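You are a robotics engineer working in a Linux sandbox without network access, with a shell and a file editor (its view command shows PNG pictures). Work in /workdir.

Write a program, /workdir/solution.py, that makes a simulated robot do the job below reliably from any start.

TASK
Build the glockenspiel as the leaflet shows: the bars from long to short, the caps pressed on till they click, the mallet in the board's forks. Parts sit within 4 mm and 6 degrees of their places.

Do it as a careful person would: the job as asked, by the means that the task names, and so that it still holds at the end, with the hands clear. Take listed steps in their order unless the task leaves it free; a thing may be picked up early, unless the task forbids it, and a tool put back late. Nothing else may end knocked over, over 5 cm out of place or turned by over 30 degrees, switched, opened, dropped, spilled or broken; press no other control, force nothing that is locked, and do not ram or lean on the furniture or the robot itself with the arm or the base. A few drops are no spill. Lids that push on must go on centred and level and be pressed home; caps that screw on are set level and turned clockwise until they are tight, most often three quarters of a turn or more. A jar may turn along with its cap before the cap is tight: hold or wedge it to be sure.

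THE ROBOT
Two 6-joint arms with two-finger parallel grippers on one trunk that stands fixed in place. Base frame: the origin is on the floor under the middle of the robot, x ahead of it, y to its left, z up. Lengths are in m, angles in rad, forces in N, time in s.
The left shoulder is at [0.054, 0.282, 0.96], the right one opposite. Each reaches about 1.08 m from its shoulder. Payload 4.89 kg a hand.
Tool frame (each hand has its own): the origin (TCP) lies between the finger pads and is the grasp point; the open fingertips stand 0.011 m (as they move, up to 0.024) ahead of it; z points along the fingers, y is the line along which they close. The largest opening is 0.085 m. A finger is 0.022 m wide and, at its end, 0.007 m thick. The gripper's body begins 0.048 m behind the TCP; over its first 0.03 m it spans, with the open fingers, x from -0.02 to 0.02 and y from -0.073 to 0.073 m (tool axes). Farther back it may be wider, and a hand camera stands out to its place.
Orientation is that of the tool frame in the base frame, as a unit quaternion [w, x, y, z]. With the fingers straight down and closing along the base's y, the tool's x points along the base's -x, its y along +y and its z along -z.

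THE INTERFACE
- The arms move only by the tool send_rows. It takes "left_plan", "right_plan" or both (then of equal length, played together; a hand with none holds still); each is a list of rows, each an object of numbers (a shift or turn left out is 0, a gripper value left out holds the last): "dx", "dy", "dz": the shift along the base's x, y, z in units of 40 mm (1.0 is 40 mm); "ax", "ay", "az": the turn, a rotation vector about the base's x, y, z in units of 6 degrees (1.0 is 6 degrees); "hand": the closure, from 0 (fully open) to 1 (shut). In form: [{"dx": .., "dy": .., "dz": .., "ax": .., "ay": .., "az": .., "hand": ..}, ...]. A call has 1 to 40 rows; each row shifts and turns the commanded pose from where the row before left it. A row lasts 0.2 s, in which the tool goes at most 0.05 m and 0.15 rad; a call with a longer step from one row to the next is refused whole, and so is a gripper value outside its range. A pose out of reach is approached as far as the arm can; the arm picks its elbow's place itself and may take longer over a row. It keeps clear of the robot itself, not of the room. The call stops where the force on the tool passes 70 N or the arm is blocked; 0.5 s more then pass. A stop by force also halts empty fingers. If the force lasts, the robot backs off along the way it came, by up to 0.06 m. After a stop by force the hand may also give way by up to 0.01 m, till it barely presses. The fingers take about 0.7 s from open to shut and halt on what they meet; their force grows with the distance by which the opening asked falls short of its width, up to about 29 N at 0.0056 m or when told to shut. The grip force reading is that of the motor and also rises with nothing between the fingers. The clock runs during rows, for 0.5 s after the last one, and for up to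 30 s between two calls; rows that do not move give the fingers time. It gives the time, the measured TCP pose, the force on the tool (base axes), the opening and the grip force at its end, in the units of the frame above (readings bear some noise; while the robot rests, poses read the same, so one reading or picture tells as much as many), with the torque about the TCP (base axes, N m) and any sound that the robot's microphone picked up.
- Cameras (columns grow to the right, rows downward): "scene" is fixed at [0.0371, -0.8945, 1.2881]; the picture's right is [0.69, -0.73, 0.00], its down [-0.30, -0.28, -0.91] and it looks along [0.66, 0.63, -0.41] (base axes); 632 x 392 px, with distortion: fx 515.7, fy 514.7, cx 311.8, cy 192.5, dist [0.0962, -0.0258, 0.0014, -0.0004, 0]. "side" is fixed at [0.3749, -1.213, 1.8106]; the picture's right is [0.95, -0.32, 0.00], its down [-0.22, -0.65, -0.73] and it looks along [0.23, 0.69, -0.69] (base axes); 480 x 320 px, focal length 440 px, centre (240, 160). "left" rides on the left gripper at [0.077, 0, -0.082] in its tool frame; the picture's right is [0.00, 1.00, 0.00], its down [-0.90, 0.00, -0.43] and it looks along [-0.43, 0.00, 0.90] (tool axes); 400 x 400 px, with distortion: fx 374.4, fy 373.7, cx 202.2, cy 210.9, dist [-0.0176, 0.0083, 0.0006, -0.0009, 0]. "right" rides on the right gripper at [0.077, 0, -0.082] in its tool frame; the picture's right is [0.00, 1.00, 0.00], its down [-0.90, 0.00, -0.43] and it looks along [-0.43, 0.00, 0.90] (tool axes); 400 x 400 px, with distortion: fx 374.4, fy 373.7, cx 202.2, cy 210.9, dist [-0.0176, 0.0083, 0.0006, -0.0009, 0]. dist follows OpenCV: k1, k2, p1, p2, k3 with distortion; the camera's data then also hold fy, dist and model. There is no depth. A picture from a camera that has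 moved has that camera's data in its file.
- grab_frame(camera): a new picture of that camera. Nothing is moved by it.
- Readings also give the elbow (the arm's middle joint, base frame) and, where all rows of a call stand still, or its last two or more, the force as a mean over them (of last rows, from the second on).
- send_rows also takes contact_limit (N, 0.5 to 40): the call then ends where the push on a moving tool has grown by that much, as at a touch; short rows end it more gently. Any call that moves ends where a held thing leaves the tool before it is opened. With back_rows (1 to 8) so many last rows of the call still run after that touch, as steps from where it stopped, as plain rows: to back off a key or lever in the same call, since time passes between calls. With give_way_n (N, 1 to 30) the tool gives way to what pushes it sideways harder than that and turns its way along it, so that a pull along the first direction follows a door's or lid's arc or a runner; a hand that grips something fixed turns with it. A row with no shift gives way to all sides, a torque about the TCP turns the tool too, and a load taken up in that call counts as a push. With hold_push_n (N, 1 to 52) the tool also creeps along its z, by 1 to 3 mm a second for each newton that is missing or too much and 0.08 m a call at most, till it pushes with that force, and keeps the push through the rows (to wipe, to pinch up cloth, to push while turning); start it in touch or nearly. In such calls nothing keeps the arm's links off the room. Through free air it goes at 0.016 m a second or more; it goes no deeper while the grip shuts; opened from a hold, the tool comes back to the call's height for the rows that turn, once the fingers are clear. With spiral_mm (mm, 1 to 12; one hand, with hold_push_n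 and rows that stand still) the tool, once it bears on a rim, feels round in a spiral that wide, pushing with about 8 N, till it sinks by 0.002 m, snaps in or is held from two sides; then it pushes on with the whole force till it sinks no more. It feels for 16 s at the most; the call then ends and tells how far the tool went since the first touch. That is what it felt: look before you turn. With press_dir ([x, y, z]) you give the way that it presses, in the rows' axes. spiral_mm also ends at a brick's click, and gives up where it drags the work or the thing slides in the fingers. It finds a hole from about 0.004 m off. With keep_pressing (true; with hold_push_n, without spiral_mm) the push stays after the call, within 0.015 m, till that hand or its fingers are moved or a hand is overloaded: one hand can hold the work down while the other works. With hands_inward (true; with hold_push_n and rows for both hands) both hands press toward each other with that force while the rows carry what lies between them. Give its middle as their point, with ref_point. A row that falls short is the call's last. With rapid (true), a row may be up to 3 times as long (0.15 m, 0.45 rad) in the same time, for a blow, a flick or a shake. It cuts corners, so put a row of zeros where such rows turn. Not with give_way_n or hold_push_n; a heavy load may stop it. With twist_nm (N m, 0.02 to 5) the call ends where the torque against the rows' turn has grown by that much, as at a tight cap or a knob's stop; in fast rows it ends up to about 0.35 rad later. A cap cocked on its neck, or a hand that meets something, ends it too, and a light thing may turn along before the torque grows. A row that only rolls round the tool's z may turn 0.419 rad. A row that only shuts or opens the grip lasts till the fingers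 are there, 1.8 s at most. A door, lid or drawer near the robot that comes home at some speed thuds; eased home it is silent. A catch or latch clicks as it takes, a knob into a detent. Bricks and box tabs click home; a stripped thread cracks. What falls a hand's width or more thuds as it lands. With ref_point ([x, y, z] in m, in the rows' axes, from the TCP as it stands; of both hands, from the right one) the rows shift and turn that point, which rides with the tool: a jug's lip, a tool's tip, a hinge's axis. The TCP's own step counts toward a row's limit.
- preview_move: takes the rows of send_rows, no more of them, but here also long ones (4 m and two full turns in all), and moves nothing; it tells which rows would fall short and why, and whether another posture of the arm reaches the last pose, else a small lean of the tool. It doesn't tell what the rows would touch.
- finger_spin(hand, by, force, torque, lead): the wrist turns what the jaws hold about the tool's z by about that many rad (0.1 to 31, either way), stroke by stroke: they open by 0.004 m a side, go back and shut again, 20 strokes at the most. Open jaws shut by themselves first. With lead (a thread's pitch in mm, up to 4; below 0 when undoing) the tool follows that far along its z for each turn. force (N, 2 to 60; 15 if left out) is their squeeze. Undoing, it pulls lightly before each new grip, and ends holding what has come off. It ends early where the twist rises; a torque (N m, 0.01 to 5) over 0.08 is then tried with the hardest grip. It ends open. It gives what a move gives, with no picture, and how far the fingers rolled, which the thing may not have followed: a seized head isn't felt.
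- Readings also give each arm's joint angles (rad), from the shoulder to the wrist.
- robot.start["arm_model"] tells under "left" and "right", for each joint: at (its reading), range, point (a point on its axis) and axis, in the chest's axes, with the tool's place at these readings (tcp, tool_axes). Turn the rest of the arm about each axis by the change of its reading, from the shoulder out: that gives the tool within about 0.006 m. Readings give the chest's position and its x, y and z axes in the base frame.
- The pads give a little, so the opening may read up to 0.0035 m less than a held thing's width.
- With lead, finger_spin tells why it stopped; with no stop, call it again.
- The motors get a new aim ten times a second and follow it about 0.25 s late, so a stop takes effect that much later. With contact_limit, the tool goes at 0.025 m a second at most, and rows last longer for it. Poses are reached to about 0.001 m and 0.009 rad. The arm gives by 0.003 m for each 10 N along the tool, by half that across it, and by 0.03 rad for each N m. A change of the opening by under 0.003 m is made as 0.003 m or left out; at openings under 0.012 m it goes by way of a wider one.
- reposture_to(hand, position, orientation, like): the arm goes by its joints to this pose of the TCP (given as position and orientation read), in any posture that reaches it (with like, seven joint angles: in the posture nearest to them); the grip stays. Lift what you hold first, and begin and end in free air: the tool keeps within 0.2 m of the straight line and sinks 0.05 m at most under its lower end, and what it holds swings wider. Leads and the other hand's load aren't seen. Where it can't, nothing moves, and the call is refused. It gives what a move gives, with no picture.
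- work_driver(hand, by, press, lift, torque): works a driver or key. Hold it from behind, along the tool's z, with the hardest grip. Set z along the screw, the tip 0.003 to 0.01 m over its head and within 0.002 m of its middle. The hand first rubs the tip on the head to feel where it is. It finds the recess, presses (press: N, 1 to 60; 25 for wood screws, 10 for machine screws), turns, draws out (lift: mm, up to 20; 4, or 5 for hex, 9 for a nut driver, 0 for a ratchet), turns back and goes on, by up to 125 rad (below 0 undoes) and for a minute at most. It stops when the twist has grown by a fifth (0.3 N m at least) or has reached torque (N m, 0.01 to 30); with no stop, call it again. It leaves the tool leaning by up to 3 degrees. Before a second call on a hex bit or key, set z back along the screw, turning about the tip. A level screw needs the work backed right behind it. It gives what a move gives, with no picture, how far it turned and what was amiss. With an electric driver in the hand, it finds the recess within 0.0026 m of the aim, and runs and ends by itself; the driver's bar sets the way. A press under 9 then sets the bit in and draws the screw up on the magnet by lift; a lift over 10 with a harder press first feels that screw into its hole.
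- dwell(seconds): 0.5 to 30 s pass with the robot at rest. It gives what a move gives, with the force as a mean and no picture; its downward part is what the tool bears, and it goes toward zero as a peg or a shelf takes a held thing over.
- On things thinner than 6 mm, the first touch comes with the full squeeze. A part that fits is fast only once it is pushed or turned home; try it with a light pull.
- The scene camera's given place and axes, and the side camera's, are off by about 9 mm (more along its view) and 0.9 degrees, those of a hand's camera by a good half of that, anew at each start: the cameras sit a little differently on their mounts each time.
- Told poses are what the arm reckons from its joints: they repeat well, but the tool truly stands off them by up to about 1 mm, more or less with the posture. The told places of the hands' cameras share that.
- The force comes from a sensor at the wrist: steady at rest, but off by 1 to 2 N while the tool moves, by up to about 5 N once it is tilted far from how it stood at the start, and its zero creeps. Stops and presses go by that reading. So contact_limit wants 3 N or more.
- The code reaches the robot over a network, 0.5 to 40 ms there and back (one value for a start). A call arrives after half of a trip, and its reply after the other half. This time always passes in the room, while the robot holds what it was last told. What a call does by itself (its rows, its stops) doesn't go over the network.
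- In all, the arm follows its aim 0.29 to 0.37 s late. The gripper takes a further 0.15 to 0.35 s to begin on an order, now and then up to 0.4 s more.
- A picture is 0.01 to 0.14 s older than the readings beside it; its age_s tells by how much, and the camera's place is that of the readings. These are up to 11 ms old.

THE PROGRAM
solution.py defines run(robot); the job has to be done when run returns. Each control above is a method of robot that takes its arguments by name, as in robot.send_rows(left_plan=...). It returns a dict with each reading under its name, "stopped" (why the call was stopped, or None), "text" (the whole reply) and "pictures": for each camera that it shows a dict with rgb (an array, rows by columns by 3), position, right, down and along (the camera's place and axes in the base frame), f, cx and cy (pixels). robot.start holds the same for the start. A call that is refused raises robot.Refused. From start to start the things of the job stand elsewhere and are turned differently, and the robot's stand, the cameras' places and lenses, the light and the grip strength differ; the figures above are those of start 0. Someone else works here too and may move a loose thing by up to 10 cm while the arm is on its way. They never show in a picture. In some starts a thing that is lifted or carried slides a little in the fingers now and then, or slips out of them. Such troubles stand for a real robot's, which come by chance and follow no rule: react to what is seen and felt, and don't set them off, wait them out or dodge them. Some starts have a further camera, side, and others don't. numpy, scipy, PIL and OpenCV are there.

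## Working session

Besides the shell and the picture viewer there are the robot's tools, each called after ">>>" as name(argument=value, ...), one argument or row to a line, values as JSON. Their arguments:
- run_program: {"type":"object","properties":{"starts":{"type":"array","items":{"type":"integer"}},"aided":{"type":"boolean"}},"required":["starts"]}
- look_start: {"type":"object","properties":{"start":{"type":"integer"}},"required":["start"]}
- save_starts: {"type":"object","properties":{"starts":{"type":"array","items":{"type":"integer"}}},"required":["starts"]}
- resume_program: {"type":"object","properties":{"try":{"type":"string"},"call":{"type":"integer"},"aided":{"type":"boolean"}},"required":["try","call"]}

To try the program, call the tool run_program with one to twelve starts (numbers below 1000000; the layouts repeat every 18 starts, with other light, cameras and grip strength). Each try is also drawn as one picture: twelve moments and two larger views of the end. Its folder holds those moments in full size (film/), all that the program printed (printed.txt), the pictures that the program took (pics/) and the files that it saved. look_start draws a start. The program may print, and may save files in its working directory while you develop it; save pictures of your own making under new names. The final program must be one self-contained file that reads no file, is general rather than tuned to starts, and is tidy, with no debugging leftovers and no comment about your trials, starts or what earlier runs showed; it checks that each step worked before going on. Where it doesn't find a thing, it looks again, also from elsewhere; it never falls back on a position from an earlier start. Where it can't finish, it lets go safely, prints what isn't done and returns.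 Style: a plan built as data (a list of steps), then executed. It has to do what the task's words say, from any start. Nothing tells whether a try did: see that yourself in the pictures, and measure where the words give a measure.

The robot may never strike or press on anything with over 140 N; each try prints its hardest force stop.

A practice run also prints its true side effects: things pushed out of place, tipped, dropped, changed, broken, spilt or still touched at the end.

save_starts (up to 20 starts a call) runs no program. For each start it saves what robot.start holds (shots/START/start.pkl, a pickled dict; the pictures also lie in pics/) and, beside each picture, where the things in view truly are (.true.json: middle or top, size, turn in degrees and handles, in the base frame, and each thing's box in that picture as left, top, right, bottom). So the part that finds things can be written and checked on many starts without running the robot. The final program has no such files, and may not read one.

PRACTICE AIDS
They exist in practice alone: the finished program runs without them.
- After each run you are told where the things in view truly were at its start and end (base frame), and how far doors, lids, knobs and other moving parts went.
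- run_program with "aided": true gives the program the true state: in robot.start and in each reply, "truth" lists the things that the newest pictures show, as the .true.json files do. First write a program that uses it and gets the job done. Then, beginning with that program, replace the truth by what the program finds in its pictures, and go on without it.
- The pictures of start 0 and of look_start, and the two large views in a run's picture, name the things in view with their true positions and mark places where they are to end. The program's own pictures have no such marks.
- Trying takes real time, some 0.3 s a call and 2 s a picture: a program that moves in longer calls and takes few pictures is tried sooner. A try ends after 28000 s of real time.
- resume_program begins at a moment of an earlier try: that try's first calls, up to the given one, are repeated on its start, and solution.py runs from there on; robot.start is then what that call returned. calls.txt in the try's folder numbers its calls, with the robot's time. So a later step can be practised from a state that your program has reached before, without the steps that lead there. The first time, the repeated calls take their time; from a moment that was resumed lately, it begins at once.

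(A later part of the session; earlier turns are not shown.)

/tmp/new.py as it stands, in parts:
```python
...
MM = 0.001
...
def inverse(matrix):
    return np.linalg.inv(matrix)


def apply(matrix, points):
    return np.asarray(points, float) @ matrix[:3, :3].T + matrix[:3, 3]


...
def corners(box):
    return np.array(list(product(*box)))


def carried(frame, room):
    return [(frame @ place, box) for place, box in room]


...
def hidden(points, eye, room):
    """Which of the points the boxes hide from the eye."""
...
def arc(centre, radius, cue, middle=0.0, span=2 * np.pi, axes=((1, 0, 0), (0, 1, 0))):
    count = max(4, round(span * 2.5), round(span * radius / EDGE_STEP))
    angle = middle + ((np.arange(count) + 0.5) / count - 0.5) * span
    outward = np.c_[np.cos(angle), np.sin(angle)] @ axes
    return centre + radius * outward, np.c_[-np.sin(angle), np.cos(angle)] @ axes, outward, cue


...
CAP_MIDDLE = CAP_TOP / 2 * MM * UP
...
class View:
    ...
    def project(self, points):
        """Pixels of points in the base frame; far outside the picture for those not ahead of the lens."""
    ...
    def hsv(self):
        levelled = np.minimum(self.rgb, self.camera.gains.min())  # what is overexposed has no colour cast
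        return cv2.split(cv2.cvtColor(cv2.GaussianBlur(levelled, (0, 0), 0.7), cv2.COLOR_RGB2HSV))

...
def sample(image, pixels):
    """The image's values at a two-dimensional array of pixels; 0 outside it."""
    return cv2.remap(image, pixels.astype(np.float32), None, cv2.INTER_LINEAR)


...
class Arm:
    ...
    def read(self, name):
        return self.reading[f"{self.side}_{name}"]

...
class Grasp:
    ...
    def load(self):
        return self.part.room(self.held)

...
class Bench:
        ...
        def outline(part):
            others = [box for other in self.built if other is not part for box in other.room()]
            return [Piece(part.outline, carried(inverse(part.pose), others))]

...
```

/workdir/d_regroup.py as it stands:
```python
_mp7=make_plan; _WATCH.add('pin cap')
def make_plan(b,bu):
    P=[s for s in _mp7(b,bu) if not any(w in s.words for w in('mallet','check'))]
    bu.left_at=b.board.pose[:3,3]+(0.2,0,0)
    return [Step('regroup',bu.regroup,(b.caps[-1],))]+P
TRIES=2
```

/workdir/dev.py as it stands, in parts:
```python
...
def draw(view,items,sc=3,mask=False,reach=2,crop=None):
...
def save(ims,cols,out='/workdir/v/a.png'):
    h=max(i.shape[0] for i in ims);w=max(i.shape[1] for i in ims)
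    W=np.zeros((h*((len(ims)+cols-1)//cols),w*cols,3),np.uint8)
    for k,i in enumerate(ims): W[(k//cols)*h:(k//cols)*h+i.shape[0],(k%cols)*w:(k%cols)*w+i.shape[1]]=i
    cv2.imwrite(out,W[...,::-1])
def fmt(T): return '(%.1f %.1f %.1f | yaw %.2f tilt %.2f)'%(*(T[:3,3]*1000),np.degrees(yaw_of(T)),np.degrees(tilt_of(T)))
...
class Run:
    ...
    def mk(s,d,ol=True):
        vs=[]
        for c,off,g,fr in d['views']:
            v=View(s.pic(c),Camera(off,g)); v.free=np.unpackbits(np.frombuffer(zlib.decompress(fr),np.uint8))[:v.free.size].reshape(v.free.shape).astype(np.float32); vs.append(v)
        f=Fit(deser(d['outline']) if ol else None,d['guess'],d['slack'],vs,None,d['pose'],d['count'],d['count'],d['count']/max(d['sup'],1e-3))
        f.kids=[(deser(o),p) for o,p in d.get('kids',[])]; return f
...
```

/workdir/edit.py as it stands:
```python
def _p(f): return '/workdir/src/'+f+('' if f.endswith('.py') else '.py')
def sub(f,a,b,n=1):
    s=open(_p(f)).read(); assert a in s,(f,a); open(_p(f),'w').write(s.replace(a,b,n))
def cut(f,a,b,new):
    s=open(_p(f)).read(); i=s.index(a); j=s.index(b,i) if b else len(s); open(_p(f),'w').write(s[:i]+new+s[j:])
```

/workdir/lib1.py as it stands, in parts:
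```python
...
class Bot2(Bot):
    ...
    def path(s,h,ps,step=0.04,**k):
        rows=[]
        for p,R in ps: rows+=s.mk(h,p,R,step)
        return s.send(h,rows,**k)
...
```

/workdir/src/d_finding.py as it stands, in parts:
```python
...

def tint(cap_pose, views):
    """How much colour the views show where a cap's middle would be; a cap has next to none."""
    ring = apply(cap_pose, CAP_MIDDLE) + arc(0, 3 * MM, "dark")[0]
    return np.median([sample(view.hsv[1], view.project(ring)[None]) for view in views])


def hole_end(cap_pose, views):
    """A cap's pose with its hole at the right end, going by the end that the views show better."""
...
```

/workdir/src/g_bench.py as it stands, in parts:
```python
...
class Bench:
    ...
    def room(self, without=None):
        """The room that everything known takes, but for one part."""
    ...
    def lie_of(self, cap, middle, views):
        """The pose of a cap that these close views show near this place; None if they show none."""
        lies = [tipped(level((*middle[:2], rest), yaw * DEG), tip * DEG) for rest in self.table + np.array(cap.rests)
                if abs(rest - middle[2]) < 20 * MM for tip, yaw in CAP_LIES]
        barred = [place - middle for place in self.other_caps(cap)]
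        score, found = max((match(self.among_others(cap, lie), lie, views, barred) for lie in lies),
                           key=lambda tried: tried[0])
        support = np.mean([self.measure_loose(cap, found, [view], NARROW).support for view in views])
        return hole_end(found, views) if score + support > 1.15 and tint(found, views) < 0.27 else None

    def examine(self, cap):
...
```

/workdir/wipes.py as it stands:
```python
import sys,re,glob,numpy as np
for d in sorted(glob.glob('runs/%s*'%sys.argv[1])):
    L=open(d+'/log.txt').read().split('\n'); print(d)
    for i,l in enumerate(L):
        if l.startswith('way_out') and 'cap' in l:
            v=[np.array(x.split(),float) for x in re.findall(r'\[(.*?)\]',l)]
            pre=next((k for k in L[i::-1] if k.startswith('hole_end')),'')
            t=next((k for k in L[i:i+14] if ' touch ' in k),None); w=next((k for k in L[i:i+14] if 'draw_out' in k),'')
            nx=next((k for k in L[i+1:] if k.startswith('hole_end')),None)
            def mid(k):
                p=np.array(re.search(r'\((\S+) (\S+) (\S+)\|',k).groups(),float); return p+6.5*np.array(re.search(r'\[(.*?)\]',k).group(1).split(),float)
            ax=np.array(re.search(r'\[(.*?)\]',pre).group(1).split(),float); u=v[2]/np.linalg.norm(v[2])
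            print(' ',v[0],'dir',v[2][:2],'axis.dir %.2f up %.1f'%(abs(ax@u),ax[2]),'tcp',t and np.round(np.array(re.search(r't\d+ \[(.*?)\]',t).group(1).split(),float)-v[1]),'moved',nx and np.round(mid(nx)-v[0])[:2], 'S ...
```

View /workdir/v/a.png

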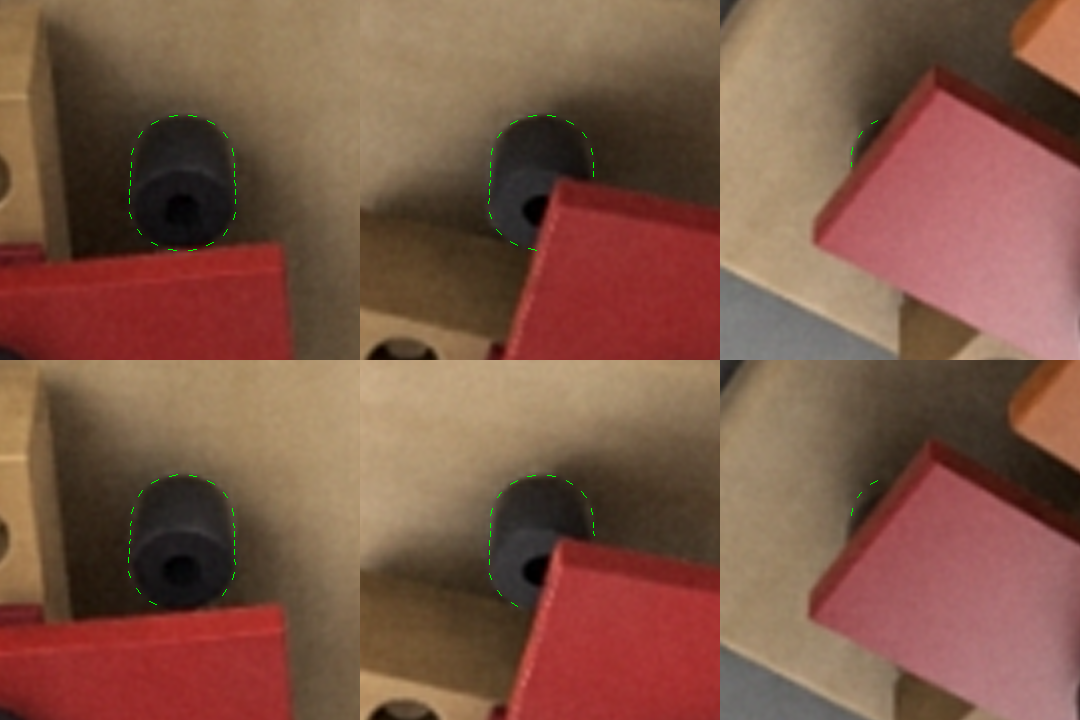

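```bash
cd /workdir && grep -n "class Piece" -A26 src/*.py; grep -n "def hidden" -A18 src/*.py; grep -n "def behind" -A16 src/*.py; grep -n "def match" -A30 src/*.py; cat retrack.py | head -40
```

```text
src/a_kit.py:282:class Piece:
src/a_kit.py-283-    """An outline, less the edges that the given boxes hide."""
src/a_kit.py-284-    outline: list
src/a_kit.py-285-    hiders: list
src/a_kit.py-286-
src/a_kit.py-287-    def edges(self, eye):
src/a_kit.py-288-        own = [edge for shape in self.outline for edge in shape.edges(eye)]
src/a_kit.py-289-        for cue in dict.fromkeys(edge[3] for edge in own):
src/a_kit.py-290-            columns = [np.vstack(column) for column in zip(*(edge[:3] for edge in own if edge[3] == cue))]
src/a_kit.py-291-            clear = ~hidden(columns[0], eye, self.hiders)
src/a_kit.py-292-            yield *(column[clear] for column in columns), cue
src/a_kit.py:110:def hidden(points, eye, room):
src/a_kit.py-111-    """Which of the points the boxes hide from the eye."""
src/a_kit.py-112-    if not room:
src/a_kit.py-113-        return np.zeros(len(points), bool)
src/a_kit.py-114-    middles, axes, halves = solids(room)
src/a_kit.py-115-    start = np.einsum("bik,bk->bi", axes, eye - middles)[:, None]
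src/a_kit.py-116-    ray = (points - eye) @ axes.swapaxes(1, 2) + 1e-12
src/a_kit.py-117-    near, far = (-start - np.sign(ray) * halves[:, None]) / ray, (-start + np.sign(ray) * halves[:, None]) / ray
src/a_kit.py-118-    return np.any(np.maximum(near.max(2), 0) < np.minimum(far.min(2), 0.995), axis=0)
src/a_kit.py-119-
src/a_kit.py-120-
src/a_kit.py-121-# ---------------------------------------------------------------- outlines
src/a_kit.py-122-# An outline gives, for an eye in the part's frame: points on the part's visible edges, the edges'
src/a_kit.py-123-# directions, the outward directions, and the cue by which such an edge is told in a picture.
src/a_kit.py-124-
src/a_kit.py-125-EDGE_STEP = 2 * MM
src/a_kit.py-126-
src/a_kit.py-127-
src/a_kit.py-128-def line(a, b, outward, cue):
src/c_vision.py:77:    def behind(self, room):
src/c_vision.py-78-        """This view, less the pixels that these boxes hide."""
src/c_vision.py-79-        rows, columns = self.free.shape
src/c_vision.py-80-        pixels = np.stack(np.meshgrid(np.arange(0.5, columns, 2), np.arange(0.5, rows, 2)), -1)
src/c_vision.py-81-        mask = hidden(self.eye + self.rays(pixels.reshape(-1, 2)), self.eye, room).reshape(pixels.shape[:2])
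src/c_vision.py-82-        view = copy(self)
src/c_vision.py-83-        view.free = self.free * (1 - cv2.resize(cv2.dilate(np.uint8(mask), np.ones((3, 3))), (columns, rows)))
src/c_vision.py-84-        return view
src/c_vision.py-85-
src/c_vision.py-86-    @cached_property
src/c_vision.py-87-    def rgb(self):
src/c_vision.py-88-        return np.float32(self.picture["rgb"]) / 255 * self.camera.gains
src/c_vision.py-89-
src/c_vision.py-90-    @cached_property
src/c_vision.py-91-    def linear(self):
src/c_vision.py-92-        """The picture in linear light, in which blurred edges keep their places."""
src/c_vision.py-93-        return self.rgb ** 2.2
src/d_finding.py:49:def match(outline, frame, views, barred):
src/d_finding.py-50-    """Score (0 to 1) and pose for that level shift of a cap's outline which lays it best on edges of any kind.
src/d_finding.py-51-
src/d_finding.py-52-    The views may disagree by a millimetre or two. The `barred` shifts lead to other caps.
src/d_finding.py-53-    """
src/d_finding.py-54-    ticks = np.arange(-14, 14.1, 0.5) * MM
src/d_finding.py-55-    shifts = np.stack([*np.meshgrid(ticks, ticks), np.zeros((len(ticks),) * 2)], -1)
src/d_finding.py-56-    total, count = np.zeros(shifts.shape[:2], np.float32), 0
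src/d_finding.py-57-    for view in views:
src/d_finding.py-58-        score = np.zeros_like(total)
src/d_finding.py-59-        eye = apply(inverse(frame), view.eye)
src/d_finding.py-60-        for points, directions, _, _ in (edge for shape in outline for edge in shape.edges(eye)):
src/d_finding.py-61-            if len(points):
src/d_finding.py-62-                places = apply(frame, points)
src/d_finding.py-63-                pixels = view.project(places + shifts.reshape(-1, 1, 3))
src/d_finding.py-64-                along = unit(view.project(apply(frame, points + 1e-4 * directions)) - view.project(places))
src/d_finding.py-65-                by_x, by_y = (sample(image, pixels) for image in view.gradient)
src/d_finding.py-66-                across, lengthwise = (np.linalg.norm(by_x * x[:, None] + by_y * y[:, None], axis=2)
src/d_finding.py-67-                                      for x, y in ((along[:, 1], -along[:, 0]), along.T))
src/d_finding.py-68-                score += ramp(across - 1.5 * lengthwise, 0, 0.08).sum(1).reshape(score.shape)
src/d_finding.py-69-                count += len(points)
src/d_finding.py-70-        total += cv2.blur(cv2.dilate(score, cv2.getStructuringElement(cv2.MORPH_ELLIPSE, (9, 9))), (3, 3))
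src/d_finding.py-71-    for shift in barred:
src/d_finding.py-72-        total[apart(shifts, shift) < CAPS_APART] = 0
src/d_finding.py-73-    return total.max() / max(count, 45), shifted(frame, shifts[total >= 0.99 * total.max()].mean(0))
src/d_finding.py-74-
src/d_finding.py-75-
src/d_finding.py-76-def showing(views, place, most=3):
src/d_finding.py-77-    """The nearest of the views that have this place in their picture, or nearly; all from one camera."""
src/d_finding.py-78-    def off_middle(view):
src/d_finding.py-79-        return np.abs(view.project(place) - view.middle)
from dev import *
class FR:
    def __init__(s,st): s.start=st
def ground_of(S):
    st=S.get('fit the red rail') or list(S.values())[-1]; P=[make_board(),make_rail('red',1),make_rail('green',-1)]+[make_bar(i) for i in range(8)]+[make_cap(i) for i in range(8)]+[make_mallet()]
    pts=[apply(v[0],corners(p.boxes[0])) for p,v in zip(P,st['parts']) if v[0] is not None]
    return ConvexHull(np.vstack(pts)[:,:2]).equations if pts else None
def bench_at(R,n):
    """bench in the state of the step in which call n lies"""
    S=pickle.load(open(R.dir+'/states.pkl','rb')); st=max((s for s in S.values() if s['n']<n),key=lambda s:s['n'])
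    b=Bench(FR(R.start))
    for p,(po,fi,cl,ra,*_) in zip([b.board]+b.parts,st['parts']): p.pose,p.fitted,p.clicked,p.rack_pose=po,fi,cl,ra
    for a,(off,g,t,base,m) in zip(b.arms,st['arms']): a.camera.offset,a.camera.gains,a.table=off,g,t
    b.ground=ground_of(S); b.leaflet=st['leaflet']; b.stands=st['stands']; return b
def prepared(R,d):
    b=bench_at(R,d['n']); f=R.mk(d,False); side=[k for k in R.rec[d['n']-1][2]['pictures']]
    b.busy=b.arms[0 if side==['left'] else 1]
    b.board.pose=d['guess']
    for p,(o,po) in zip(b.parts,d['kids']): p.pose,p.fitted=po,True
    return b,f.views
```

```bash
cd /workdir && cat > t118.py <<'E'
from dev import *
import re
def both(fs):
    g=fs[0].guess; room=carried(g,fs[0].outline[0].hiders); vs=[f.views[0] for f in fs]
    ring=apply(g,CAP_MIDDLE)+arc(0,3*MM,'dark')[0]
    col=np.ravel([sample(v.hsv[1],v.project(ring)[None]) for v in vs]); clear=~np.ravel([hidden(ring,v.eye,room) for v in vs])
    return np.median(col), np.median(col[clear] if clear.any() else col), clear.mean()
out=[]
for d in sorted(glob.glob('runs/04[3-9]*')+glob.glob('runs/05[1-8]*')):
    if not os.path.exists(d+'/fits.pkl') or not glob.glob(d+'/pics/*.png'): continue
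    L=open(d+'/log.txt').read(); ex=re.findall(r'examined #(\d+) \(.*\) ([\d.]+) (True|False)',L)
    if not ex: continue
    try: R=Run(os.path.basename(d))
    except Exception as e: print(d,e); continue
    for n,sc,ok in ex:
        n=int(n); ds=[f for f in R.fits if f['n']==n and f['who']=='lie_of']
        if not ds: continue
        ds=ds[-3:]; s=float(sc)+np.mean([f['sup'] for f in ds])
        if s<1.1: continue
        a,b,c=both([R.mk(x) for x in ds]); out.append((d,n,float(sc),s,a,b,c,ok,ds[0]['guess']))
        if (a<.27)!=(b<.27): print(d,n,'score %.2f sum %.2f tint %.2f -> %.2f clear %.2f'%(float(sc),s,a,b,c),ok,fmt(ds[0]['guess']),flush=True)
pickle.dump(out,open('/tmp/t118.pkl','wb')); print(len(out),sum(o[7]=='True' for o in out))
E
timeout 560 python3 t118.py
```

```text
runs/055_start228 1471 score 0.66 sum 1.50 tint 0.49 -> 0.16 clear 0.56 False (730.8 -88.9 728.6 | yaw 0.00 tilt 0.00)
runs/055_start228 1832 score 0.69 sum 1.23 tint 0.50 -> 0.14 clear 0.52 False (725.1 -93.9 735.7 | yaw 30.00 tilt 90.00)
runs/055_start228 2222 score 0.74 sum 1.58 tint 0.27 -> 0.09 clear 0.54 False (735.9 -178.4 729.2 | yaw 0.00 tilt 0.00)
runs/055_start228 2622 score 0.72 sum 1.26 tint 0.47 -> 0.16 clear 0.52 False (724.9 -93.6 735.7 | yaw 30.00 tilt 90.00)
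runs/055_start228 2690 score 0.77 sum 1.61 tint 0.38 -> 0.11 clear 0.56 False (736.1 -179.0 729.2 | yaw 0.00 tilt 0.00)
runs/055_start228 3023 score 0.67 sum 1.57 tint 0.51 -> 0.18 clear 0.48 False (726.3 -92.7 735.1 | yaw 30.00 tilt 90.00)
runs/055_start228 3130 score 0.68 sum 1.45 tint 0.31 -> 0.11 clear 0.58 False (734.8 -177.5 729.2 | yaw 0.00 tilt 0.00)
runs/055_start228 3503 score 0.67 sum 1.52 tint 0.48 -> 0.17 clear 0.56 False (726.3 -94.1 735.1 | yaw 45.00 tilt 90.00)
runs/058_start228 170 score 0.77 sum 1.66 tint 0.34 -> 0.09 clear 0.58 False (735.6 -179.3 729.2 | yaw 0.00 tilt 0.00)
336 306
```

```bash
cd /workdir && cat > t119.py <<'E'
from dev import *
R=Run('055_start228'); ims=[]
for n in (1471,1832,3023):
    for d in [f for f in R.fits if f['n']==n and f['who']=='lie_of'][-3:]:
        f=R.mk(d); v=f.views[0]; p=v.project(apply(f.guess,CAP_MIDDLE)[None])[0]
        ims.append(draw(v,[(f.outline,f.guess)],sc=3,reach=0,crop=(p[0]-50,p[1]-40,p[0]+50,p[1]+40)))
save(ims,3)
for o in pickle.load(open('/tmp/t118.pkl','rb')):
    if o[7]=='False' and not (o[4]>=.27 and o[5]<.27): print(o[0][5:],o[1],'%.2f %.2f tint %.2f %.2f clear %.2f'%o[2:7],fmt(o[8]))
E
python3 t119.py
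```

```text
046_start216 626 0.61 1.12 tint 0.10 0.10 clear 1.00 (850.3 -86.8 756.3 | yaw -120.00 tilt 45.00)
046_start216 1071 0.59 1.33 tint 0.51 0.51 clear 0.00 (797.1 -215.5 736.7 | yaw 0.00 tilt 90.00)
049_start171 555 0.44 1.13 tint 0.40 0.41 clear 0.10 (826.4 85.6 720.6 | yaw 150.00 tilt 45.00)
049_start171 610 0.67 1.29 tint 0.57 0.58 clear 0.29 (641.9 -25.7 725.7 | yaw 105.00 tilt 90.00)
049_start171 1111 0.65 1.56 tint 0.59 0.60 clear 0.12 (646.3 -24.6 720.6 | yaw 150.00 tilt 45.00)
049_start171 1297 0.48 1.17 tint 0.43 0.44 clear 0.17 (938.1 95.5 720.6 | yaw 150.00 tilt 45.00)
049_start171 1881 0.63 1.46 tint 0.61 0.61 clear 0.00 (646.5 -26.2 720.6 | yaw 150.00 tilt 45.00)
049_start171 2521 0.68 1.20 tint 0.63 0.63 clear 0.00 (647.0 -25.8 720.6 | yaw 150.00 tilt 45.00)
049_start171 2913 0.65 1.43 tint 0.59 0.61 clear 0.06 (643.8 -27.1 720.6 | yaw 120.00 tilt 45.00)
049_start171 3449 0.64 1.53 tint 0.62 0.67 clear 0.06 (644.7 -26.8 720.6 | yaw 120.00 tilt 45.00)
055_start228 1609 0.58 1.20 tint 0.49 0.49 clear 0.33 (602.3 64.0 721.0 | yaw 120.00 tilt 45.00)
055_start228 1707 0.56 1.10 tint 0.37 0.37 clear 0.00 (694.4 84.7 721.0 | yaw 120.00 tilt 45.00)
055_start228 1895 0.58 1.21 tint 0.49 0.49 clear 0.33 (602.5 64.0 721.0 | yaw 120.00 tilt 45.00)
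055_start228 3073 0.60 1.11 tint 0.49 0.49 clear 0.40 (604.7 64.3 721.0 | yaw 120.00 tilt 45.00)
055_start228 3577 0.61 1.12 tint 0.48 0.48 clear 0.42 (604.3 64.2 721.0 | yaw 120.00 tilt 45.00)
055_start230 884 0.57 1.17 tint 0.45 0.45 clear 0.00 (895.2 -175.1 735.2 | yaw 0.00 tilt 90.00)
055_start230 1243 0.62 1.22 tint 0.62 0.60 clear 0.23 (977.2 3.9 735.0 | yaw 15.00 tilt 90.00)
055_start230 1890 0.63 1.12 tint 0.62 0.61 clear 0.46 (973.4 -107.5 735.0 | yaw 105.00 tilt 90.00)
055_start230 1898 0.61 1.12 tint 0.61 0.59 clear 0.17 (976.8 3.3 735.0 | yaw 15.00 tilt 90.00)
058_start228 275 0.58 1.20 tint 0.48 0.48 clear 0.33 (602.3 64.2 721.0 | yaw 120.00 tilt 45.00)
058_start228 476 0.56 1.18 tint 0.49 0.49 clear 0.33 (602.4 63.9 721.0 | yaw 120.00 tilt 45.00)
```

View /workdir/v/a.png

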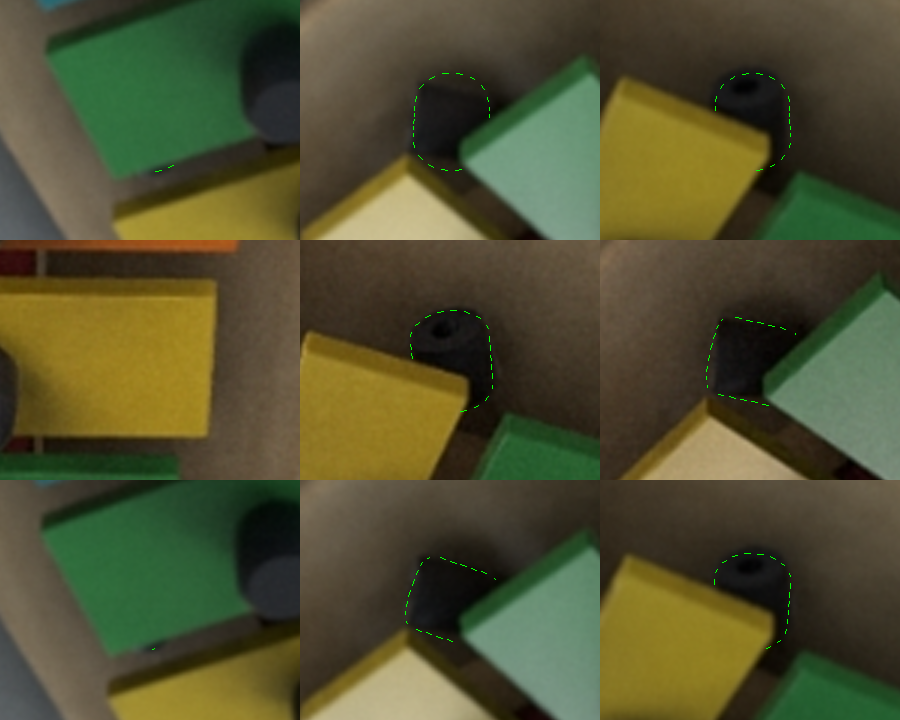

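```bash
cd /workdir && python3 - <<'E'
from edit import *
sub('src/d_finding.py','''def tint(cap_pose, views):
    """How much colour the views show where a cap's middle would be; a cap has next to none."""
    ring = apply(cap_pose, CAP_MIDDLE) + arc(0, 3 * MM, "dark")[0]
    return np.median([sample(view.hsv[1], view.project(ring)[None]) for view in views])
''','''def tint(cap_pose, views, room):
    """How much colour the views show where a cap's middle would be in sight; a cap has next to none."""
    ring = apply(cap_pose, CAP_MIDDLE) + arc(0, 3 * MM, "dark")[0]
    colours = np.ravel([sample(view.hsv[1], view.project(ring)[None]) for view in views])
    clear = ~np.ravel([hidden(ring, view.eye, room) for view in views])
    return np.median(colours[clear] if clear.any() else colours)
''')
sub('src/g_bench.py','''        return hole_end(found, views) if score + support > 1.15 and tint(found, views) < 0.27 else None
''','''        there = score + support > 1.15 and tint(found, views, self.room(without=cap)[1:]) < 0.27
        return hole_end(found, views) if there else None
''')
E
grep -n "tint(" src/*.py; python3 mkresume.py 055_start232 "fit the orange bar's cap" 0 d_regroup.py
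```

```text
src/d_finding.py:150:def tint(cap_pose, views):
src/g_bench.py:353:        return hole_end(found, views) if score + support > 1.15 and tint(found, views) < 0.27 else None
055_start232 call 465
Traceback (most recent call last):
  File "<stdin>", line 2, in <module>
  File "/workdir/edit.py", line 3, in sub
    s=open(_p(f)).read(); assert a in s,(f,a); open(_p(f),'w').write(s.replace(a,b,n))
      ~~~~^^^^^^^
FileNotFoundError: [Errno 2] No such file or directory: '/workdir/src/src/d_finding.py'
```

```bash
cd /workdir && python3 - <<'E'
from edit import *
sub('d_finding.py','''def tint(cap_pose, views):
    """How much colour the views show where a cap's middle would be; a cap has next to none."""
    ring = apply(cap_pose, CAP_MIDDLE) + arc(0, 3 * MM, "dark")[0]
    return np.median([sample(view.hsv[1], view.project(ring)[None]) for view in views])
''','''def tint(cap_pose, views, room):
    """How much colour the views show where a cap's middle would be in sight; a cap has next to none."""
    ring = apply(cap_pose, CAP_MIDDLE) + arc(0, 3 * MM, "dark")[0]
    colours = np.ravel([sample(view.hsv[1], view.project(ring)[None]) for view in views])
    clear = ~np.ravel([hidden(ring, view.eye, room) for view in views])
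    return np.median(colours[clear] if clear.any() else colours)
''')
sub('g_bench.py','''        return hole_end(found, views) if score + support > 1.15 and tint(found, views) < 0.27 else None
''','''        there = score + support > 1.15 and tint(found, views, self.room(without=cap)[1:]) < 0.27
        return hole_end(found, views) if there else None
''')
E
grep -n "tint(" src/*.py; python3 mkresume.py 055_start232 "fit the orange bar's cap" 0 d_regroup.py; grep -c "def tint(cap_pose, views, room)" solution.py
```

```text
src/d_finding.py:150:def tint(cap_pose, views, room):
src/g_bench.py:353:        there = score + support > 1.15 and tint(found, views, self.room(without=cap)[1:]) < 0.27
055_start232 call 465
1
```

>>> resume_program(
  try="055_start232",
  call=465,
  aided=true,
)

```text
start 232: the program ran to its end; ended at 999 s after 141 calls; force stops 0; side effects: none; picture: runs/059_start232/film.png
truly, at the start (base frame, m): glockenspiel board middle [0.777, -0.079, 0.735], turned -91.0 degrees; red felted rail middle [0.766, -0.26, 0.739], turned 0.0 degrees; green felted rail middle [0.777, -0.297, 0.736], turned 0.0 degrees; red bar middle [0.666, 0.275, 0.734], turned -90.0 degrees; orange bar middle [0.869, 0.257, 0.734], turned -117.0 degrees; yellow bar middle [0.665, 0.165, 0.734], turned -90.0 degrees; green bar middle [0.918, 0.355, 0.734], turned -117.0 degrees; teal bar middle [0.844, 0.207, 0.734], turned -117.0 degrees; blue bar middle [0.667, 0.33, 0.734], turned -90.0 degrees; purple bar middle [0.893, 0.306, 0.734], turned -117.0 degrees; pink bar middle [0.666, 0.22, 0.734], turned -90.0 degrees; mallet middle [0.609, -0.029, 0.741], turned -84.0 degrees; pin cap middle [0.786, -0.355, 0.726], turned -26.0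 degrees; pin cap middle [0.983, -0.326, 0.726], turned -72.0 degrees; pin cap middle [0.953, -0.086, 0.726], turned 126.0 degrees; pin cap middle [0.731, -0.433, 0.726], turned 84.0 degrees
truly, at the end (base frame, m): glockenspiel board middle [0.777, -0.079, 0.735], turned -91.0 degrees; red felted rail middle [0.832, -0.079, 0.748], turned 86.0 degrees; green felted rail middle [0.757, -0.078, 0.745], turned 92.0 degrees; red bar middle [0.797, 0.035, 0.753], turned -91.0 degrees; orange bar middle [0.796, 0.003, 0.753], turned -91.0 degrees; yellow bar middle [0.795, -0.03, 0.753], turned -91.0 degrees; green bar middle [0.795, -0.062, 0.753], turned -91.0 degrees; teal bar middle [0.794, -0.093, 0.753], turned -91.0 degrees; blue bar middle [0.793, -0.126, 0.753], turned -91.0 degrees; purple bar middle [0.792, -0.158, 0.753], turned -91.0 degrees; pink bar middle [0.792, -0.19, 0.753], turned -91.0 degrees; mallet middle [0.609, -0.029, 0.741], turned -84.0 degrees; pin cap middle [0.786, -0.355, 0.726], turned -26.0 degrees; pin cap middle [0.983, -0.326, 0.726], turned -72.0 degrees; pin cap middle [1.018, 0.228, 0.726], turned 83.0 degrees; pin cap middle [0.731, -0.433, 0.726], turned 84.0 degrees
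Leaving a cap for later: the fingers met something on their way to the pink bar's cap.
```

```bash
cd /workdir; grep -n "STEP\|TROUBLE\|way_out\|turning\|examined\|truth\|draw_out\|touch\|grab" runs/059_start232/log.txt | cut -c1-200 | head -80; python3 wipes.py 059
```

```text
1:STEP regroup after #0
2:   truth #1 pin cap [1.013, 0.204, 0.727] yaw -99.0 tilt 90
191:examined #66 (1015.1 208.4 719.7|y-0.0 t0.0) 0.77 True
193:turning NONE pink bar's cap (1013.7 205.7 719.0|y0.0 t0.0) 844 0.1s
194:way_out pink bar's cap [1014.  206.  726.] [1014.  206.  732.] [-32.   0.   0.]
196:   truth #68 pin cap [1.013, 0.204, 0.726] yaw -99.0 tilt 90
197:   #68 touch l n1 {'contact_limit': 5.0} t869 [1003.6  204.8  757.2] F [2.5, -1.3, 0.4] w0.0 the force on the tool changed   
198:   truth #69 pin cap [1.013, 0.206, 0.727] yaw -96.0 tilt 90
199:   #69 draw_out l n2 {'contact_limit': 20.0} t871 [971.4 205.1 754.7] F [2.5, -1.3, -0.7] w0.0   
200:   #70 draw_out l n3  t872 [971.4 205.  794.4] F [2.7, -0.8, -1.5] w0.0   
212:examined #79 (1014.0 210.2 719.0|y0.0 t0.0) 0.80 True
213:turning NONE pink bar's cap (1019.7 205.2 725.5|y165.0 t90.0) 844 0.1s
214:way_out pink bar's cap [1013.  207.  726.] [1013.  207.  732.] [ 8. 31.  0.]
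216:   truth #81 pin cap [1.013, 0.206, 0.727] yaw -94.0 tilt 91
217:   #81 touch l n1 {'contact_limit': 5.0} t890 [1003.1  203.6  757.5] F [2.2, -0.9, 0.5] w0.0 the force on the tool changed   
218:   truth #82 pin cap [1.015, 0.215, 0.726] yaw -97.0 tilt 90
219:   #82 draw_out l n2 {'contact_limit': 20.0} t892 [1011.6  235.   755.5] F [2.0, -1.2, -0.7] w0.0   
220:   #83 draw_out l n3  t894 [1011.4  234.7  795. ] F [1.8, -0.7, -1.6] w0.0   
230:examined #90 (918.0 376.8 719.0|y0.0 t0.0) 0.53 False
240:examined #96 (1015.9 218.7 719.0|y-0.0 t0.0) 0.74 True
241:turning NONE pink bar's cap (1021.3 215.1 725.5|y180.0 t90.0) 844 0.1s
242:way_out pink bar's cap [1015.  215.  726.] [1015.  215.  732.] [ 0. 32.  0.]
244:   #98 touch l n1 {'contact_limit': 5.0} t921 [1004.4  216.2  757.7] F [1.1, -1.5, 0.7] w0.0 the force on the tool changed   
245:   truth #99 pin cap [1.016, 0.217, 0.727] yaw -96.0 tilt 90
246:   #99 draw_out l n2 {'contact_limit': 20.0} t923 [1004.9  247.8  755.7] F [0.7, -1.6, -0.1] w0.0   
247:   #100 draw_out l n3  t924 [1004.6  248.   795.4] F [0.8, -1.5, -0.3] w0.0   
259:examined #109 (1015.7 220.8 719.0|y-0.0 t0.0) 0.76 True
260:turning NONE pink bar's cap (1022.1 215.9 725.5|y165.0 t90.0) 844 0.1s
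261:way_out pink bar's cap [1016.  218.  726.] [1016.  218.  732.] [ 8. 31.  0.]
263:   truth #111 pin cap [1.016, 0.217, 0.726] yaw -96.0 tilt 90
264:   #111 touch l n1 {'contact_limit': 5.0} t944 [1004.9  218.8  757.9] F [1.0, -1.6, 1.6] w0.0 the force on the tool changed   
265:   truth #112 pin cap [1.018, 0.225, 0.726] yaw 83.0 tilt 90
266:   #112 draw_out l n2 {'contact_limit': 20.0} t946 [1013.4  249.8  755.8] F [0.6, -1.8, -0.3] w0.0   
267:   #113 draw_out l n3  t947 [1013.5  249.5  795.5] F [1.2, -1.5, -0.5] w0.0   
279:examined #122 (1019.1 228.6 719.0|y0.0 t0.0) 0.79 True
280:turning NONE pink bar's cap (1024.6 224.8 725.5|y180.0 t90.0) 844 0.1s
281:way_out pink bar's cap [1018.  225.  726.] [1018.  225.  732.] [ 0. 32.  0.]
283:   truth #124 pin cap [1.018, 0.225, 0.726] yaw 85.0 tilt 91
284:   #124 touch l n1 {'contact_limit': 5.0} t966 [1009.6  227.4  758.3] F [0.7, -1.3, 1.1] w0.0 the force on the tool changed   
285:   truth #125 pin cap [1.018, 0.228, 0.726] yaw 83.0 tilt 90
286:   #125 draw_out l n2 {'contact_limit': 20.0} t969 [1010.   258.7  756.1] F [0.2, -1.2, -0.3] w0.0   
287:   #126 draw_out l n3  t970 [1009.9  258.8  796.1] F [0.4, -0.8, -0.1] w0.0   
298:examined #135 (1018.9 231.5 719.0|y0.0 t0.0) 0.78 True
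299:turning pink bar's cap (1025.8 228.2 725.5|y180.0 t90.0) [-1.  0. -0.] left pick (1015.3 243.3 745.7|y105.0 t140.0) drop (742.1 261.1 746.0|y114.3 t140.0) (742.1 261.1 746.0|y114.3 t140.0) -> (754
301:   #137 grab l n1  t990 [1015.3  243.2  775.5] F [-0.1, -1.2, -0.6] w29.1   
302:   #138 grab l n1 {'contact_limit': 5.0} t991 [1015.2  243.5  764.3] F [-0.3, -1.5, -0.6] w29.1 the force on the tool changed   
303:TROUBLE #138 the fingers met something on their way to the pink bar's cap
304:STEP clear the hands after #138
runs/059_start232
  [1014.  206.  726.] dir [-32.   0.] axis.dir 0.00 up 1.0 tcp [-10.  -1.  25.] moved [-1.  1.] 
  [1013.  207.  726.] dir [ 8. 31.] axis.dir 0.01 up 0.0 tcp [-10.  -3.  26.] moved [2. 8.] 
  [1015.  215.  726.] dir [ 0. 32.] axis.dir 0.00 up -0.0 tcp [-11.   1.  26.] moved [1. 3.] 
  [1016.  218.  726.] dir [ 8. 31.] axis.dir 0.01 up 0.0 tcp [-11.   1.  26.] moved [2. 7.] 
  [1018.  225.  726.] dir [ 0. 32.] axis.dir 0.00 up -0.0 tcp [-8.  2. 26.] moved [1. 3.] 
```

View /workdir/runs/059_start232/film.png

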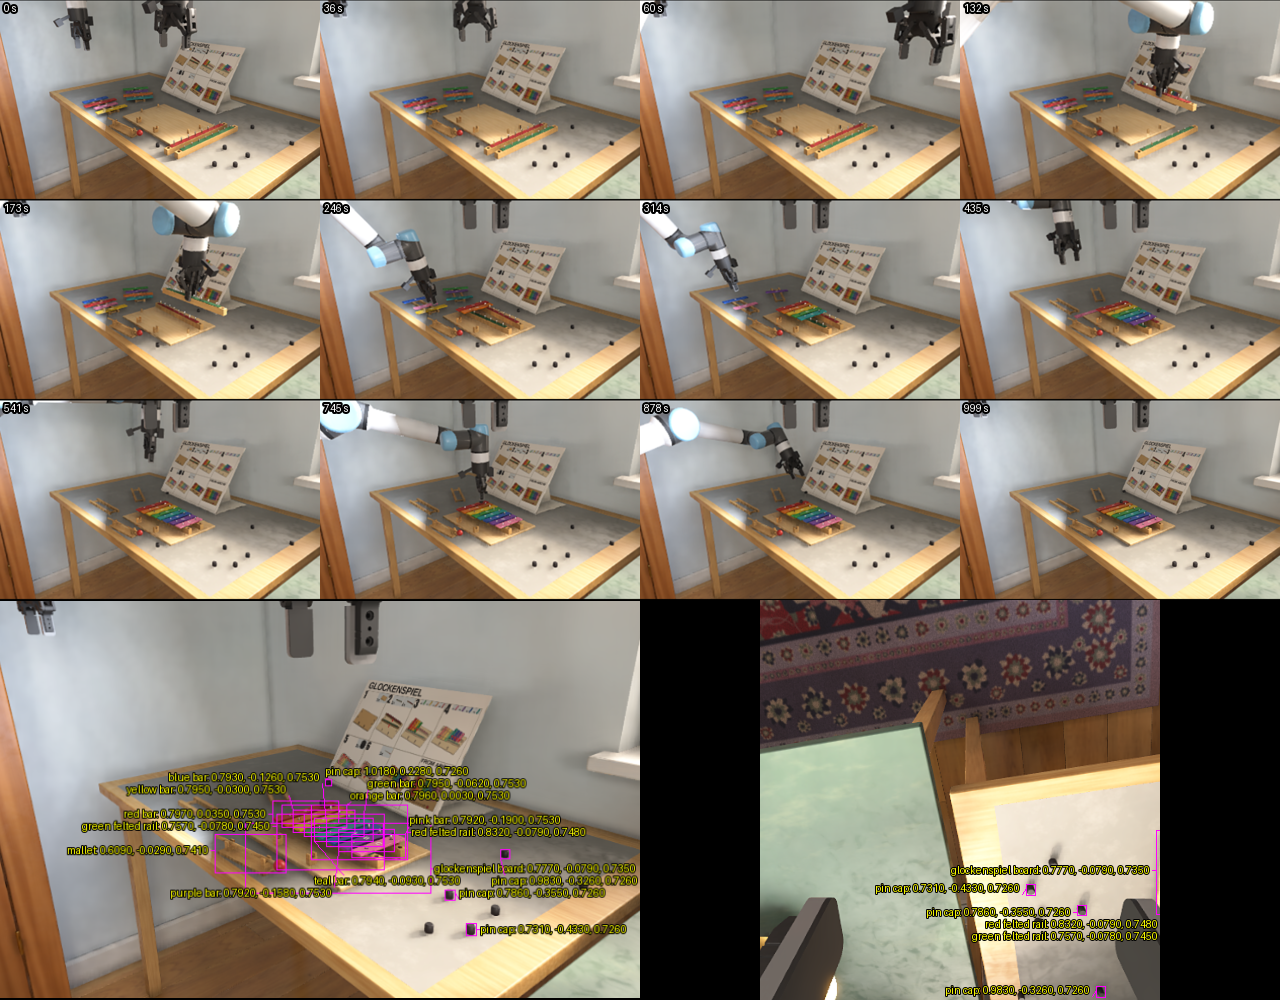

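```bash
cd /workdir && cat > t120.py <<'E'
from retrack import *
R=Run('059'); ims=[]
S=pickle.load(open(R.dir+'/states.pkl','rb')); lf=S['regroup']['leaflet']
for fr,b in lf: print(fmt(fr),np.round(fr[:3,:3],2).tolist(),np.round(b*1000).tolist())
for n in (66,135):
    for d in [f for f in R.fits if f['n']==n and f['who']=='lie_of'][-3:]:
        f=R.mk(d); v=f.views[0]; im=draw(v,[(f.outline,f.guess)],sc=1,reach=0)
        for fr,b in lf:
            C=apply(fr,corners(b))
            for i in range(8):
                for j in range(i):
                    if bin(i^j).count('1')==1:
                        P=C[i]+np.linspace(0,1,200)[:,None]*(C[j]-C[i]); ok=apply(inverse(v.told),P)[:,2]>0.05
                        for p in v.project(P[ok]) if ok.any() else []:
                            if abs(p).max()<2000: cv2.circle(im,tuple(int(x) for x in p),0,(255,0,0),-1)
        ims.append(im)
save(ims,3)
E
python3 t120.py; grep -n "def leaflet_room" -A24 src/*.py; cat src/f_grasps.py
```

```text
(1084.7 16.0 872.7 | yaw -95.65 tilt 60.11) [[-0.1, 0.5, -0.86], [-1.0, -0.05, 0.09], [0.0, 0.87, 0.5]] [[-198.0, 186.0], [-226.0, 143.0], [-100.0, 2.0]]
src/d_finding.py:205:def leaflet_room(points, table):
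src/d_finding.py-206-    """The room of the sheet on which most of these points lie, down to the table."""
src/d_finding.py-207-    points = points[points[:, 2] > table + 30 * MM]
src/d_finding.py-208-    if len(points) < 20:
src/d_finding.py-209-        return []
src/d_finding.py-210-    triples = points[np.random.default_rng(0).integers(len(points), size=(200, 3))]
src/d_finding.py-211-    normals = unit(np.cross(triples[:, 1] - triples[:, 0], triples[:, 2] - triples[:, 0]))
src/d_finding.py-212-    near = np.abs(np.einsum("tpk,tk->tp", points - triples[:, :1], normals)) < 5 * MM
src/d_finding.py-213-    sheet = points[near[(near.sum(1) * normals.any(1)).argmax()]]
src/d_finding.py-214-    normal = np.linalg.svd(sheet - sheet.mean(0), full_matrices=False)[2][2]
src/d_finding.py-215-    normal *= -np.sign(normal @ (sheet.mean(0) * (1, 1, 0)))
src/d_finding.py-216-    across = unit(np.cross(UP, normal))
src/d_finding.py-217-    frame = pose(sheet.mean(0))
src/d_finding.py-218-    frame[:3, :3] = np.c_[across, np.cross(normal, across), normal]
src/d_finding.py-219-    low, high = (np.percentile(apply(inverse(frame), sheet), share, axis=0) for share in (0.5, 99.5))
src/d_finding.py-220-    foot = (table - frame[2, 3]) / frame[2, 1]
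src/d_finding.py-221-    margin = 20 * MM
src/d_finding.py-222-    return [(frame, np.array([(low[0] - margin, high[0] + margin), (foot - 0.05, high[1] + margin), (-0.1, 2 * MM)]))]


# ---------------------------------------------------------------- choosing a grasp

LEANS = np.arange(-15, 46, 5) * DEG
CANTS = np.array([0, -6, 6, -12, 12, -17, 17, -22, 22]) * DEG
SPARES = mm(16, 9)
RELEASE_SPARE = 7 * MM
# A bar is let go this far over its seat, since the fingers are as thick as the gap to the next bar.
DROPS = {"rail": 0.0, "bar": 7.5 * MM, "cap": 0.0, "mallet": 0.5 * MM}
# Points with which the shut fingertips may bear on a cap, from their middle to just beyond their rim.
BEARINGS = sorted(product(mm(0, 9, -9, 13, -13, 15, -15), mm(0, 6, -6, 10, -10)),
                  key=lambda point: np.hypot(point[0] / 11, point[1] / 7.5))


@dataclass
class Grasp:
    """`held` is the part's pose in the tool frame; the turns say which of its like sides is taken and seated.

    With a `path` of tool poses, the part isn't seated but laid down along it. `may_turn` says that it does
    no harm if the part turns between the pads.
    """
    part: Part
    arm: Arm
    held: np.ndarray
    width: float
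    opening: float
    pick_turn: float = 0.0
    seat_turn: float = 0.0
    nudge: tuple = (0, 0, 0)
    path: list = None
    may_turn: bool = False

    @property
    def load(self):
        return self.part.room(self.held)

    @property
    def pose(self):
        """The held part's pose in the base frame."""
        return self.arm.tool @ self.held


def grip_pose(hold, lean, cant, offset, facing, floor):
    """The tool's pose in a part's frame: the covered piece of the pads centred on it, the tips over the floor."""
    tool = stance(facing, lean, cant)
    pad = apply(tool, [(x, 0, tip_reach(hold.width) - back) for x in np.linspace(-PAD_HALF, PAD_HALF, 12)
                       for back in np.linspace(0, PAD_LENGTH, 39)])
    lowest = min(apply(tool, corners(box))[:, 2].min() for box in finger_boxes(hold.width + SPARES[-1]))
    height = max(hold.low - hold.width / 4 * abs(np.sin(cant)) - pad[:, 2].min(), floor + 1.2 * MM - lowest)
    covered = pad[pad[:, 2] + height < max(hold.high, pad[:, 2].min() + height + MM)].mean(0)
    return shifted(tool, (offset - covered[0], -covered[1], height))


def bites(hold, grip):
    """Tells whether both pads get far enough down the part."""
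    tips = [[(x, side * hold.width / 2, tip_reach(hold.width)) for x in (-PAD_HALF, PAD_HALF)] for side in (-1, 1)]
    return apply(grip, tips)[..., 2].min(1).max() < hold.shallowest


def with_point_at(tool, point, place):
    """The tool, shifted to have a point of its own frame at this place."""
    return shifted(tool, place - apply(tool, point))


def over(tool, height, load=()):
    """The tool pose, raised as far as needed to have the hand and its load at this height or above."""
    lowest = min(apply(frame, corners(box))[:, 2].min() for frame, box in carried(tool, hand_room(0) + list(load)))
    return raised(tool, max(0, height - lowest))


def withdrawn(tool, distance):
    """The tool pose, moved as nearly upward as it can be with the pads keeping to their planes."""
    return shifted(tool, distance * unit(UP - tool[2, 1] * tool[:3, 1]))


def crowding(tool, opening, room):
    """A cost for how near the hand comes to things; infinite if it would touch one."""
    gap = gaps(carried(tool, hand_room(opening)), room).min(0)
    return np.inf if gap.min() < 0.3 * MM else 12 * np.sum(ramp(-gap, -6 * MM, 0) ** 2)


def pinches(tool, width, room):
    """Tells whether the fingers, shutting to this width, would take hold of something in the room."""
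    jaws = np.array([(-PAD_HALF, PAD_HALF), (-width / 2 - 4 * MM, width / 2 + 4 * MM), (0, tip_reach(width) - MM)])
    return gaps([(tool, jaws)], room).min() < 0


def strain(arm, tool):
    """A cost for how awkward a pose is for the arm; infinite if it is out of reach."""
    above = raised(tool, 30 * MM)
    if not arm.reaches(above):
        return np.inf
    stretch, roll = arm.posture(above)
    near_limit = max(ramp(stretch, 0.77, MOST_STRETCH), ramp(-stretch, -0.23, -LEAST_STRETCH))
    return 60 * near_limit ** 2 + 10 * stretch + 4 * roll ** 2


def wariness(arm, tool):
    """A cost for how like a pose is to those at which the arm has missed a part."""
    def unlike(miss):
        sines = np.linalg.norm(np.cross(tool[:3, 1:3].T, miss[:3, 1:3].T), axis=1)
        return np.linalg.norm((tool - miss) @ (0, 0, tip_reach(0), 1)) / (20 * MM) + sines.sum()

    return sum(30 * max(0, 1 - unlike(miss)) for miss in arm.misses)


def best_turn(arm, frame, turns, grip, openings, room):
    """Cost, turn and opening with which the arm gets best at a part that lies at this pose."""
    tools = [turned(frame, turn) @ grip for turn in turns]
    options = [(strain(arm, tool) + wariness(arm, tool) + 5 * rank, turn, opening, tool)
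               for turn, tool in zip(turns, tools) for rank, opening in enumerate(openings)]
    best = np.inf, None, None
    for cost, turn, opening, tool in sorted(options, key=lambda option: option[0]):
        if cost < best[0]:
            best = min(best, (cost + crowding(tool, opening, room), turn, opening), key=lambda option: option[0])
    return best


def ways_to_hold(part):
    """The ways to hold the part, the plainest first: cost, whether it is shallow, and lean, cant, offset, facing."""
    hold, thin = part.hold, part.kind in ("bar", "mallet")
    cants, depths = (CANTS, {False: 0, True: 50}) if thin else (CANTS[:1], {False: 0})
    if part.kind == "bar" and part.handled:  # it may lie on another, which mustn't come along
        depths[False] = 150
    facings = {np.pi: 0, 0.0: 40} if part.kind == "mallet" else {0.0: 0}  # the camera is best on the ball's side
    liked_lean, offset_cost = (15, 0.7) if part.kind == "bar" else (5, 0.2)
    ways = []
    for shallow, lean, cant, offset, facing in product(depths, LEANS, cants, hold.offsets, facings):
        slant = abs(lean / DEG - liked_lean)
        cost = 0.5 * slant + 0.03 * slant ** 2 + 3 * abs(cant) / DEG + offset_cost * abs(offset - hold.offsets[0]) / MM
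        ways.append((cost + facings[facing] + depths[shallow], shallow, (lean, cant, offset, facing)))
    return sorted(ways)


def plan_grasp(part, goal, arms, room):
    """The easiest grasp by which one arm can take the part and bring it to the goal; None if there is none."""
    hold = part.hold
    best_cost, best = np.inf, None
    for (cost, shallow, way), arm in product(ways_to_hold(part), arms):
        if cost >= best_cost:
            break
        grip = grip_pose(hold, *way, floor=part.boxes[0][2, 0] if shallow else arm.table - part.pose[2, 3])
        if not bites(hold, grip) or gaps([(grip, box) for box in BODY_BOXES], part.room(np.eye(4))).min() < 2 * MM:
            continue
        seat_cost, seat_turn, _ = best_turn(arm, raised(goal, DROPS[part.kind]), hold.turns, grip,
                                            [hold.width + RELEASE_SPARE], room)
        if cost + seat_cost < best_cost:
            turns = [turn for turn in hold.turns if not pinches(turned(part.pose, turn) @ grip, hold.width, room)]
            pick_cost, pick_turn, opening = best_turn(arm, part.pose, turns, grip, hold.width + SPARES, room)
            if cost + seat_cost + pick_cost < best_cost:
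                best_cost = cost + seat_cost + pick_cost
                best = Grasp(part, arm, inverse(grip), hold.width, opening, pick_turn, seat_turn)
    return best


def plan_press(top, arms, room):
    """An arm, and the pose in which its shut fingertips bear on this point: if need be, with their rim."""
    yaws = sorted(np.arange(-90, 91, 15) * DEG, key=abs)
    for (x, y), yaw, lean, arm in product(BEARINGS, yaws, sorted(LEANS, key=abs), arms):
        if lean == 0 or lean * x > 0:
            tool = with_point_at(stance(arm.bearing(top) + yaw, lean), (x, y, tip_reach(0)), top)
            if strain(arm, tool) < 25 + 4 * yaw ** 2 and crowding(raised(tool, 3 * MM), 0, room) < np.inf:
                return arm, tool
    raise Trouble("there is no room for the fingertips")
```

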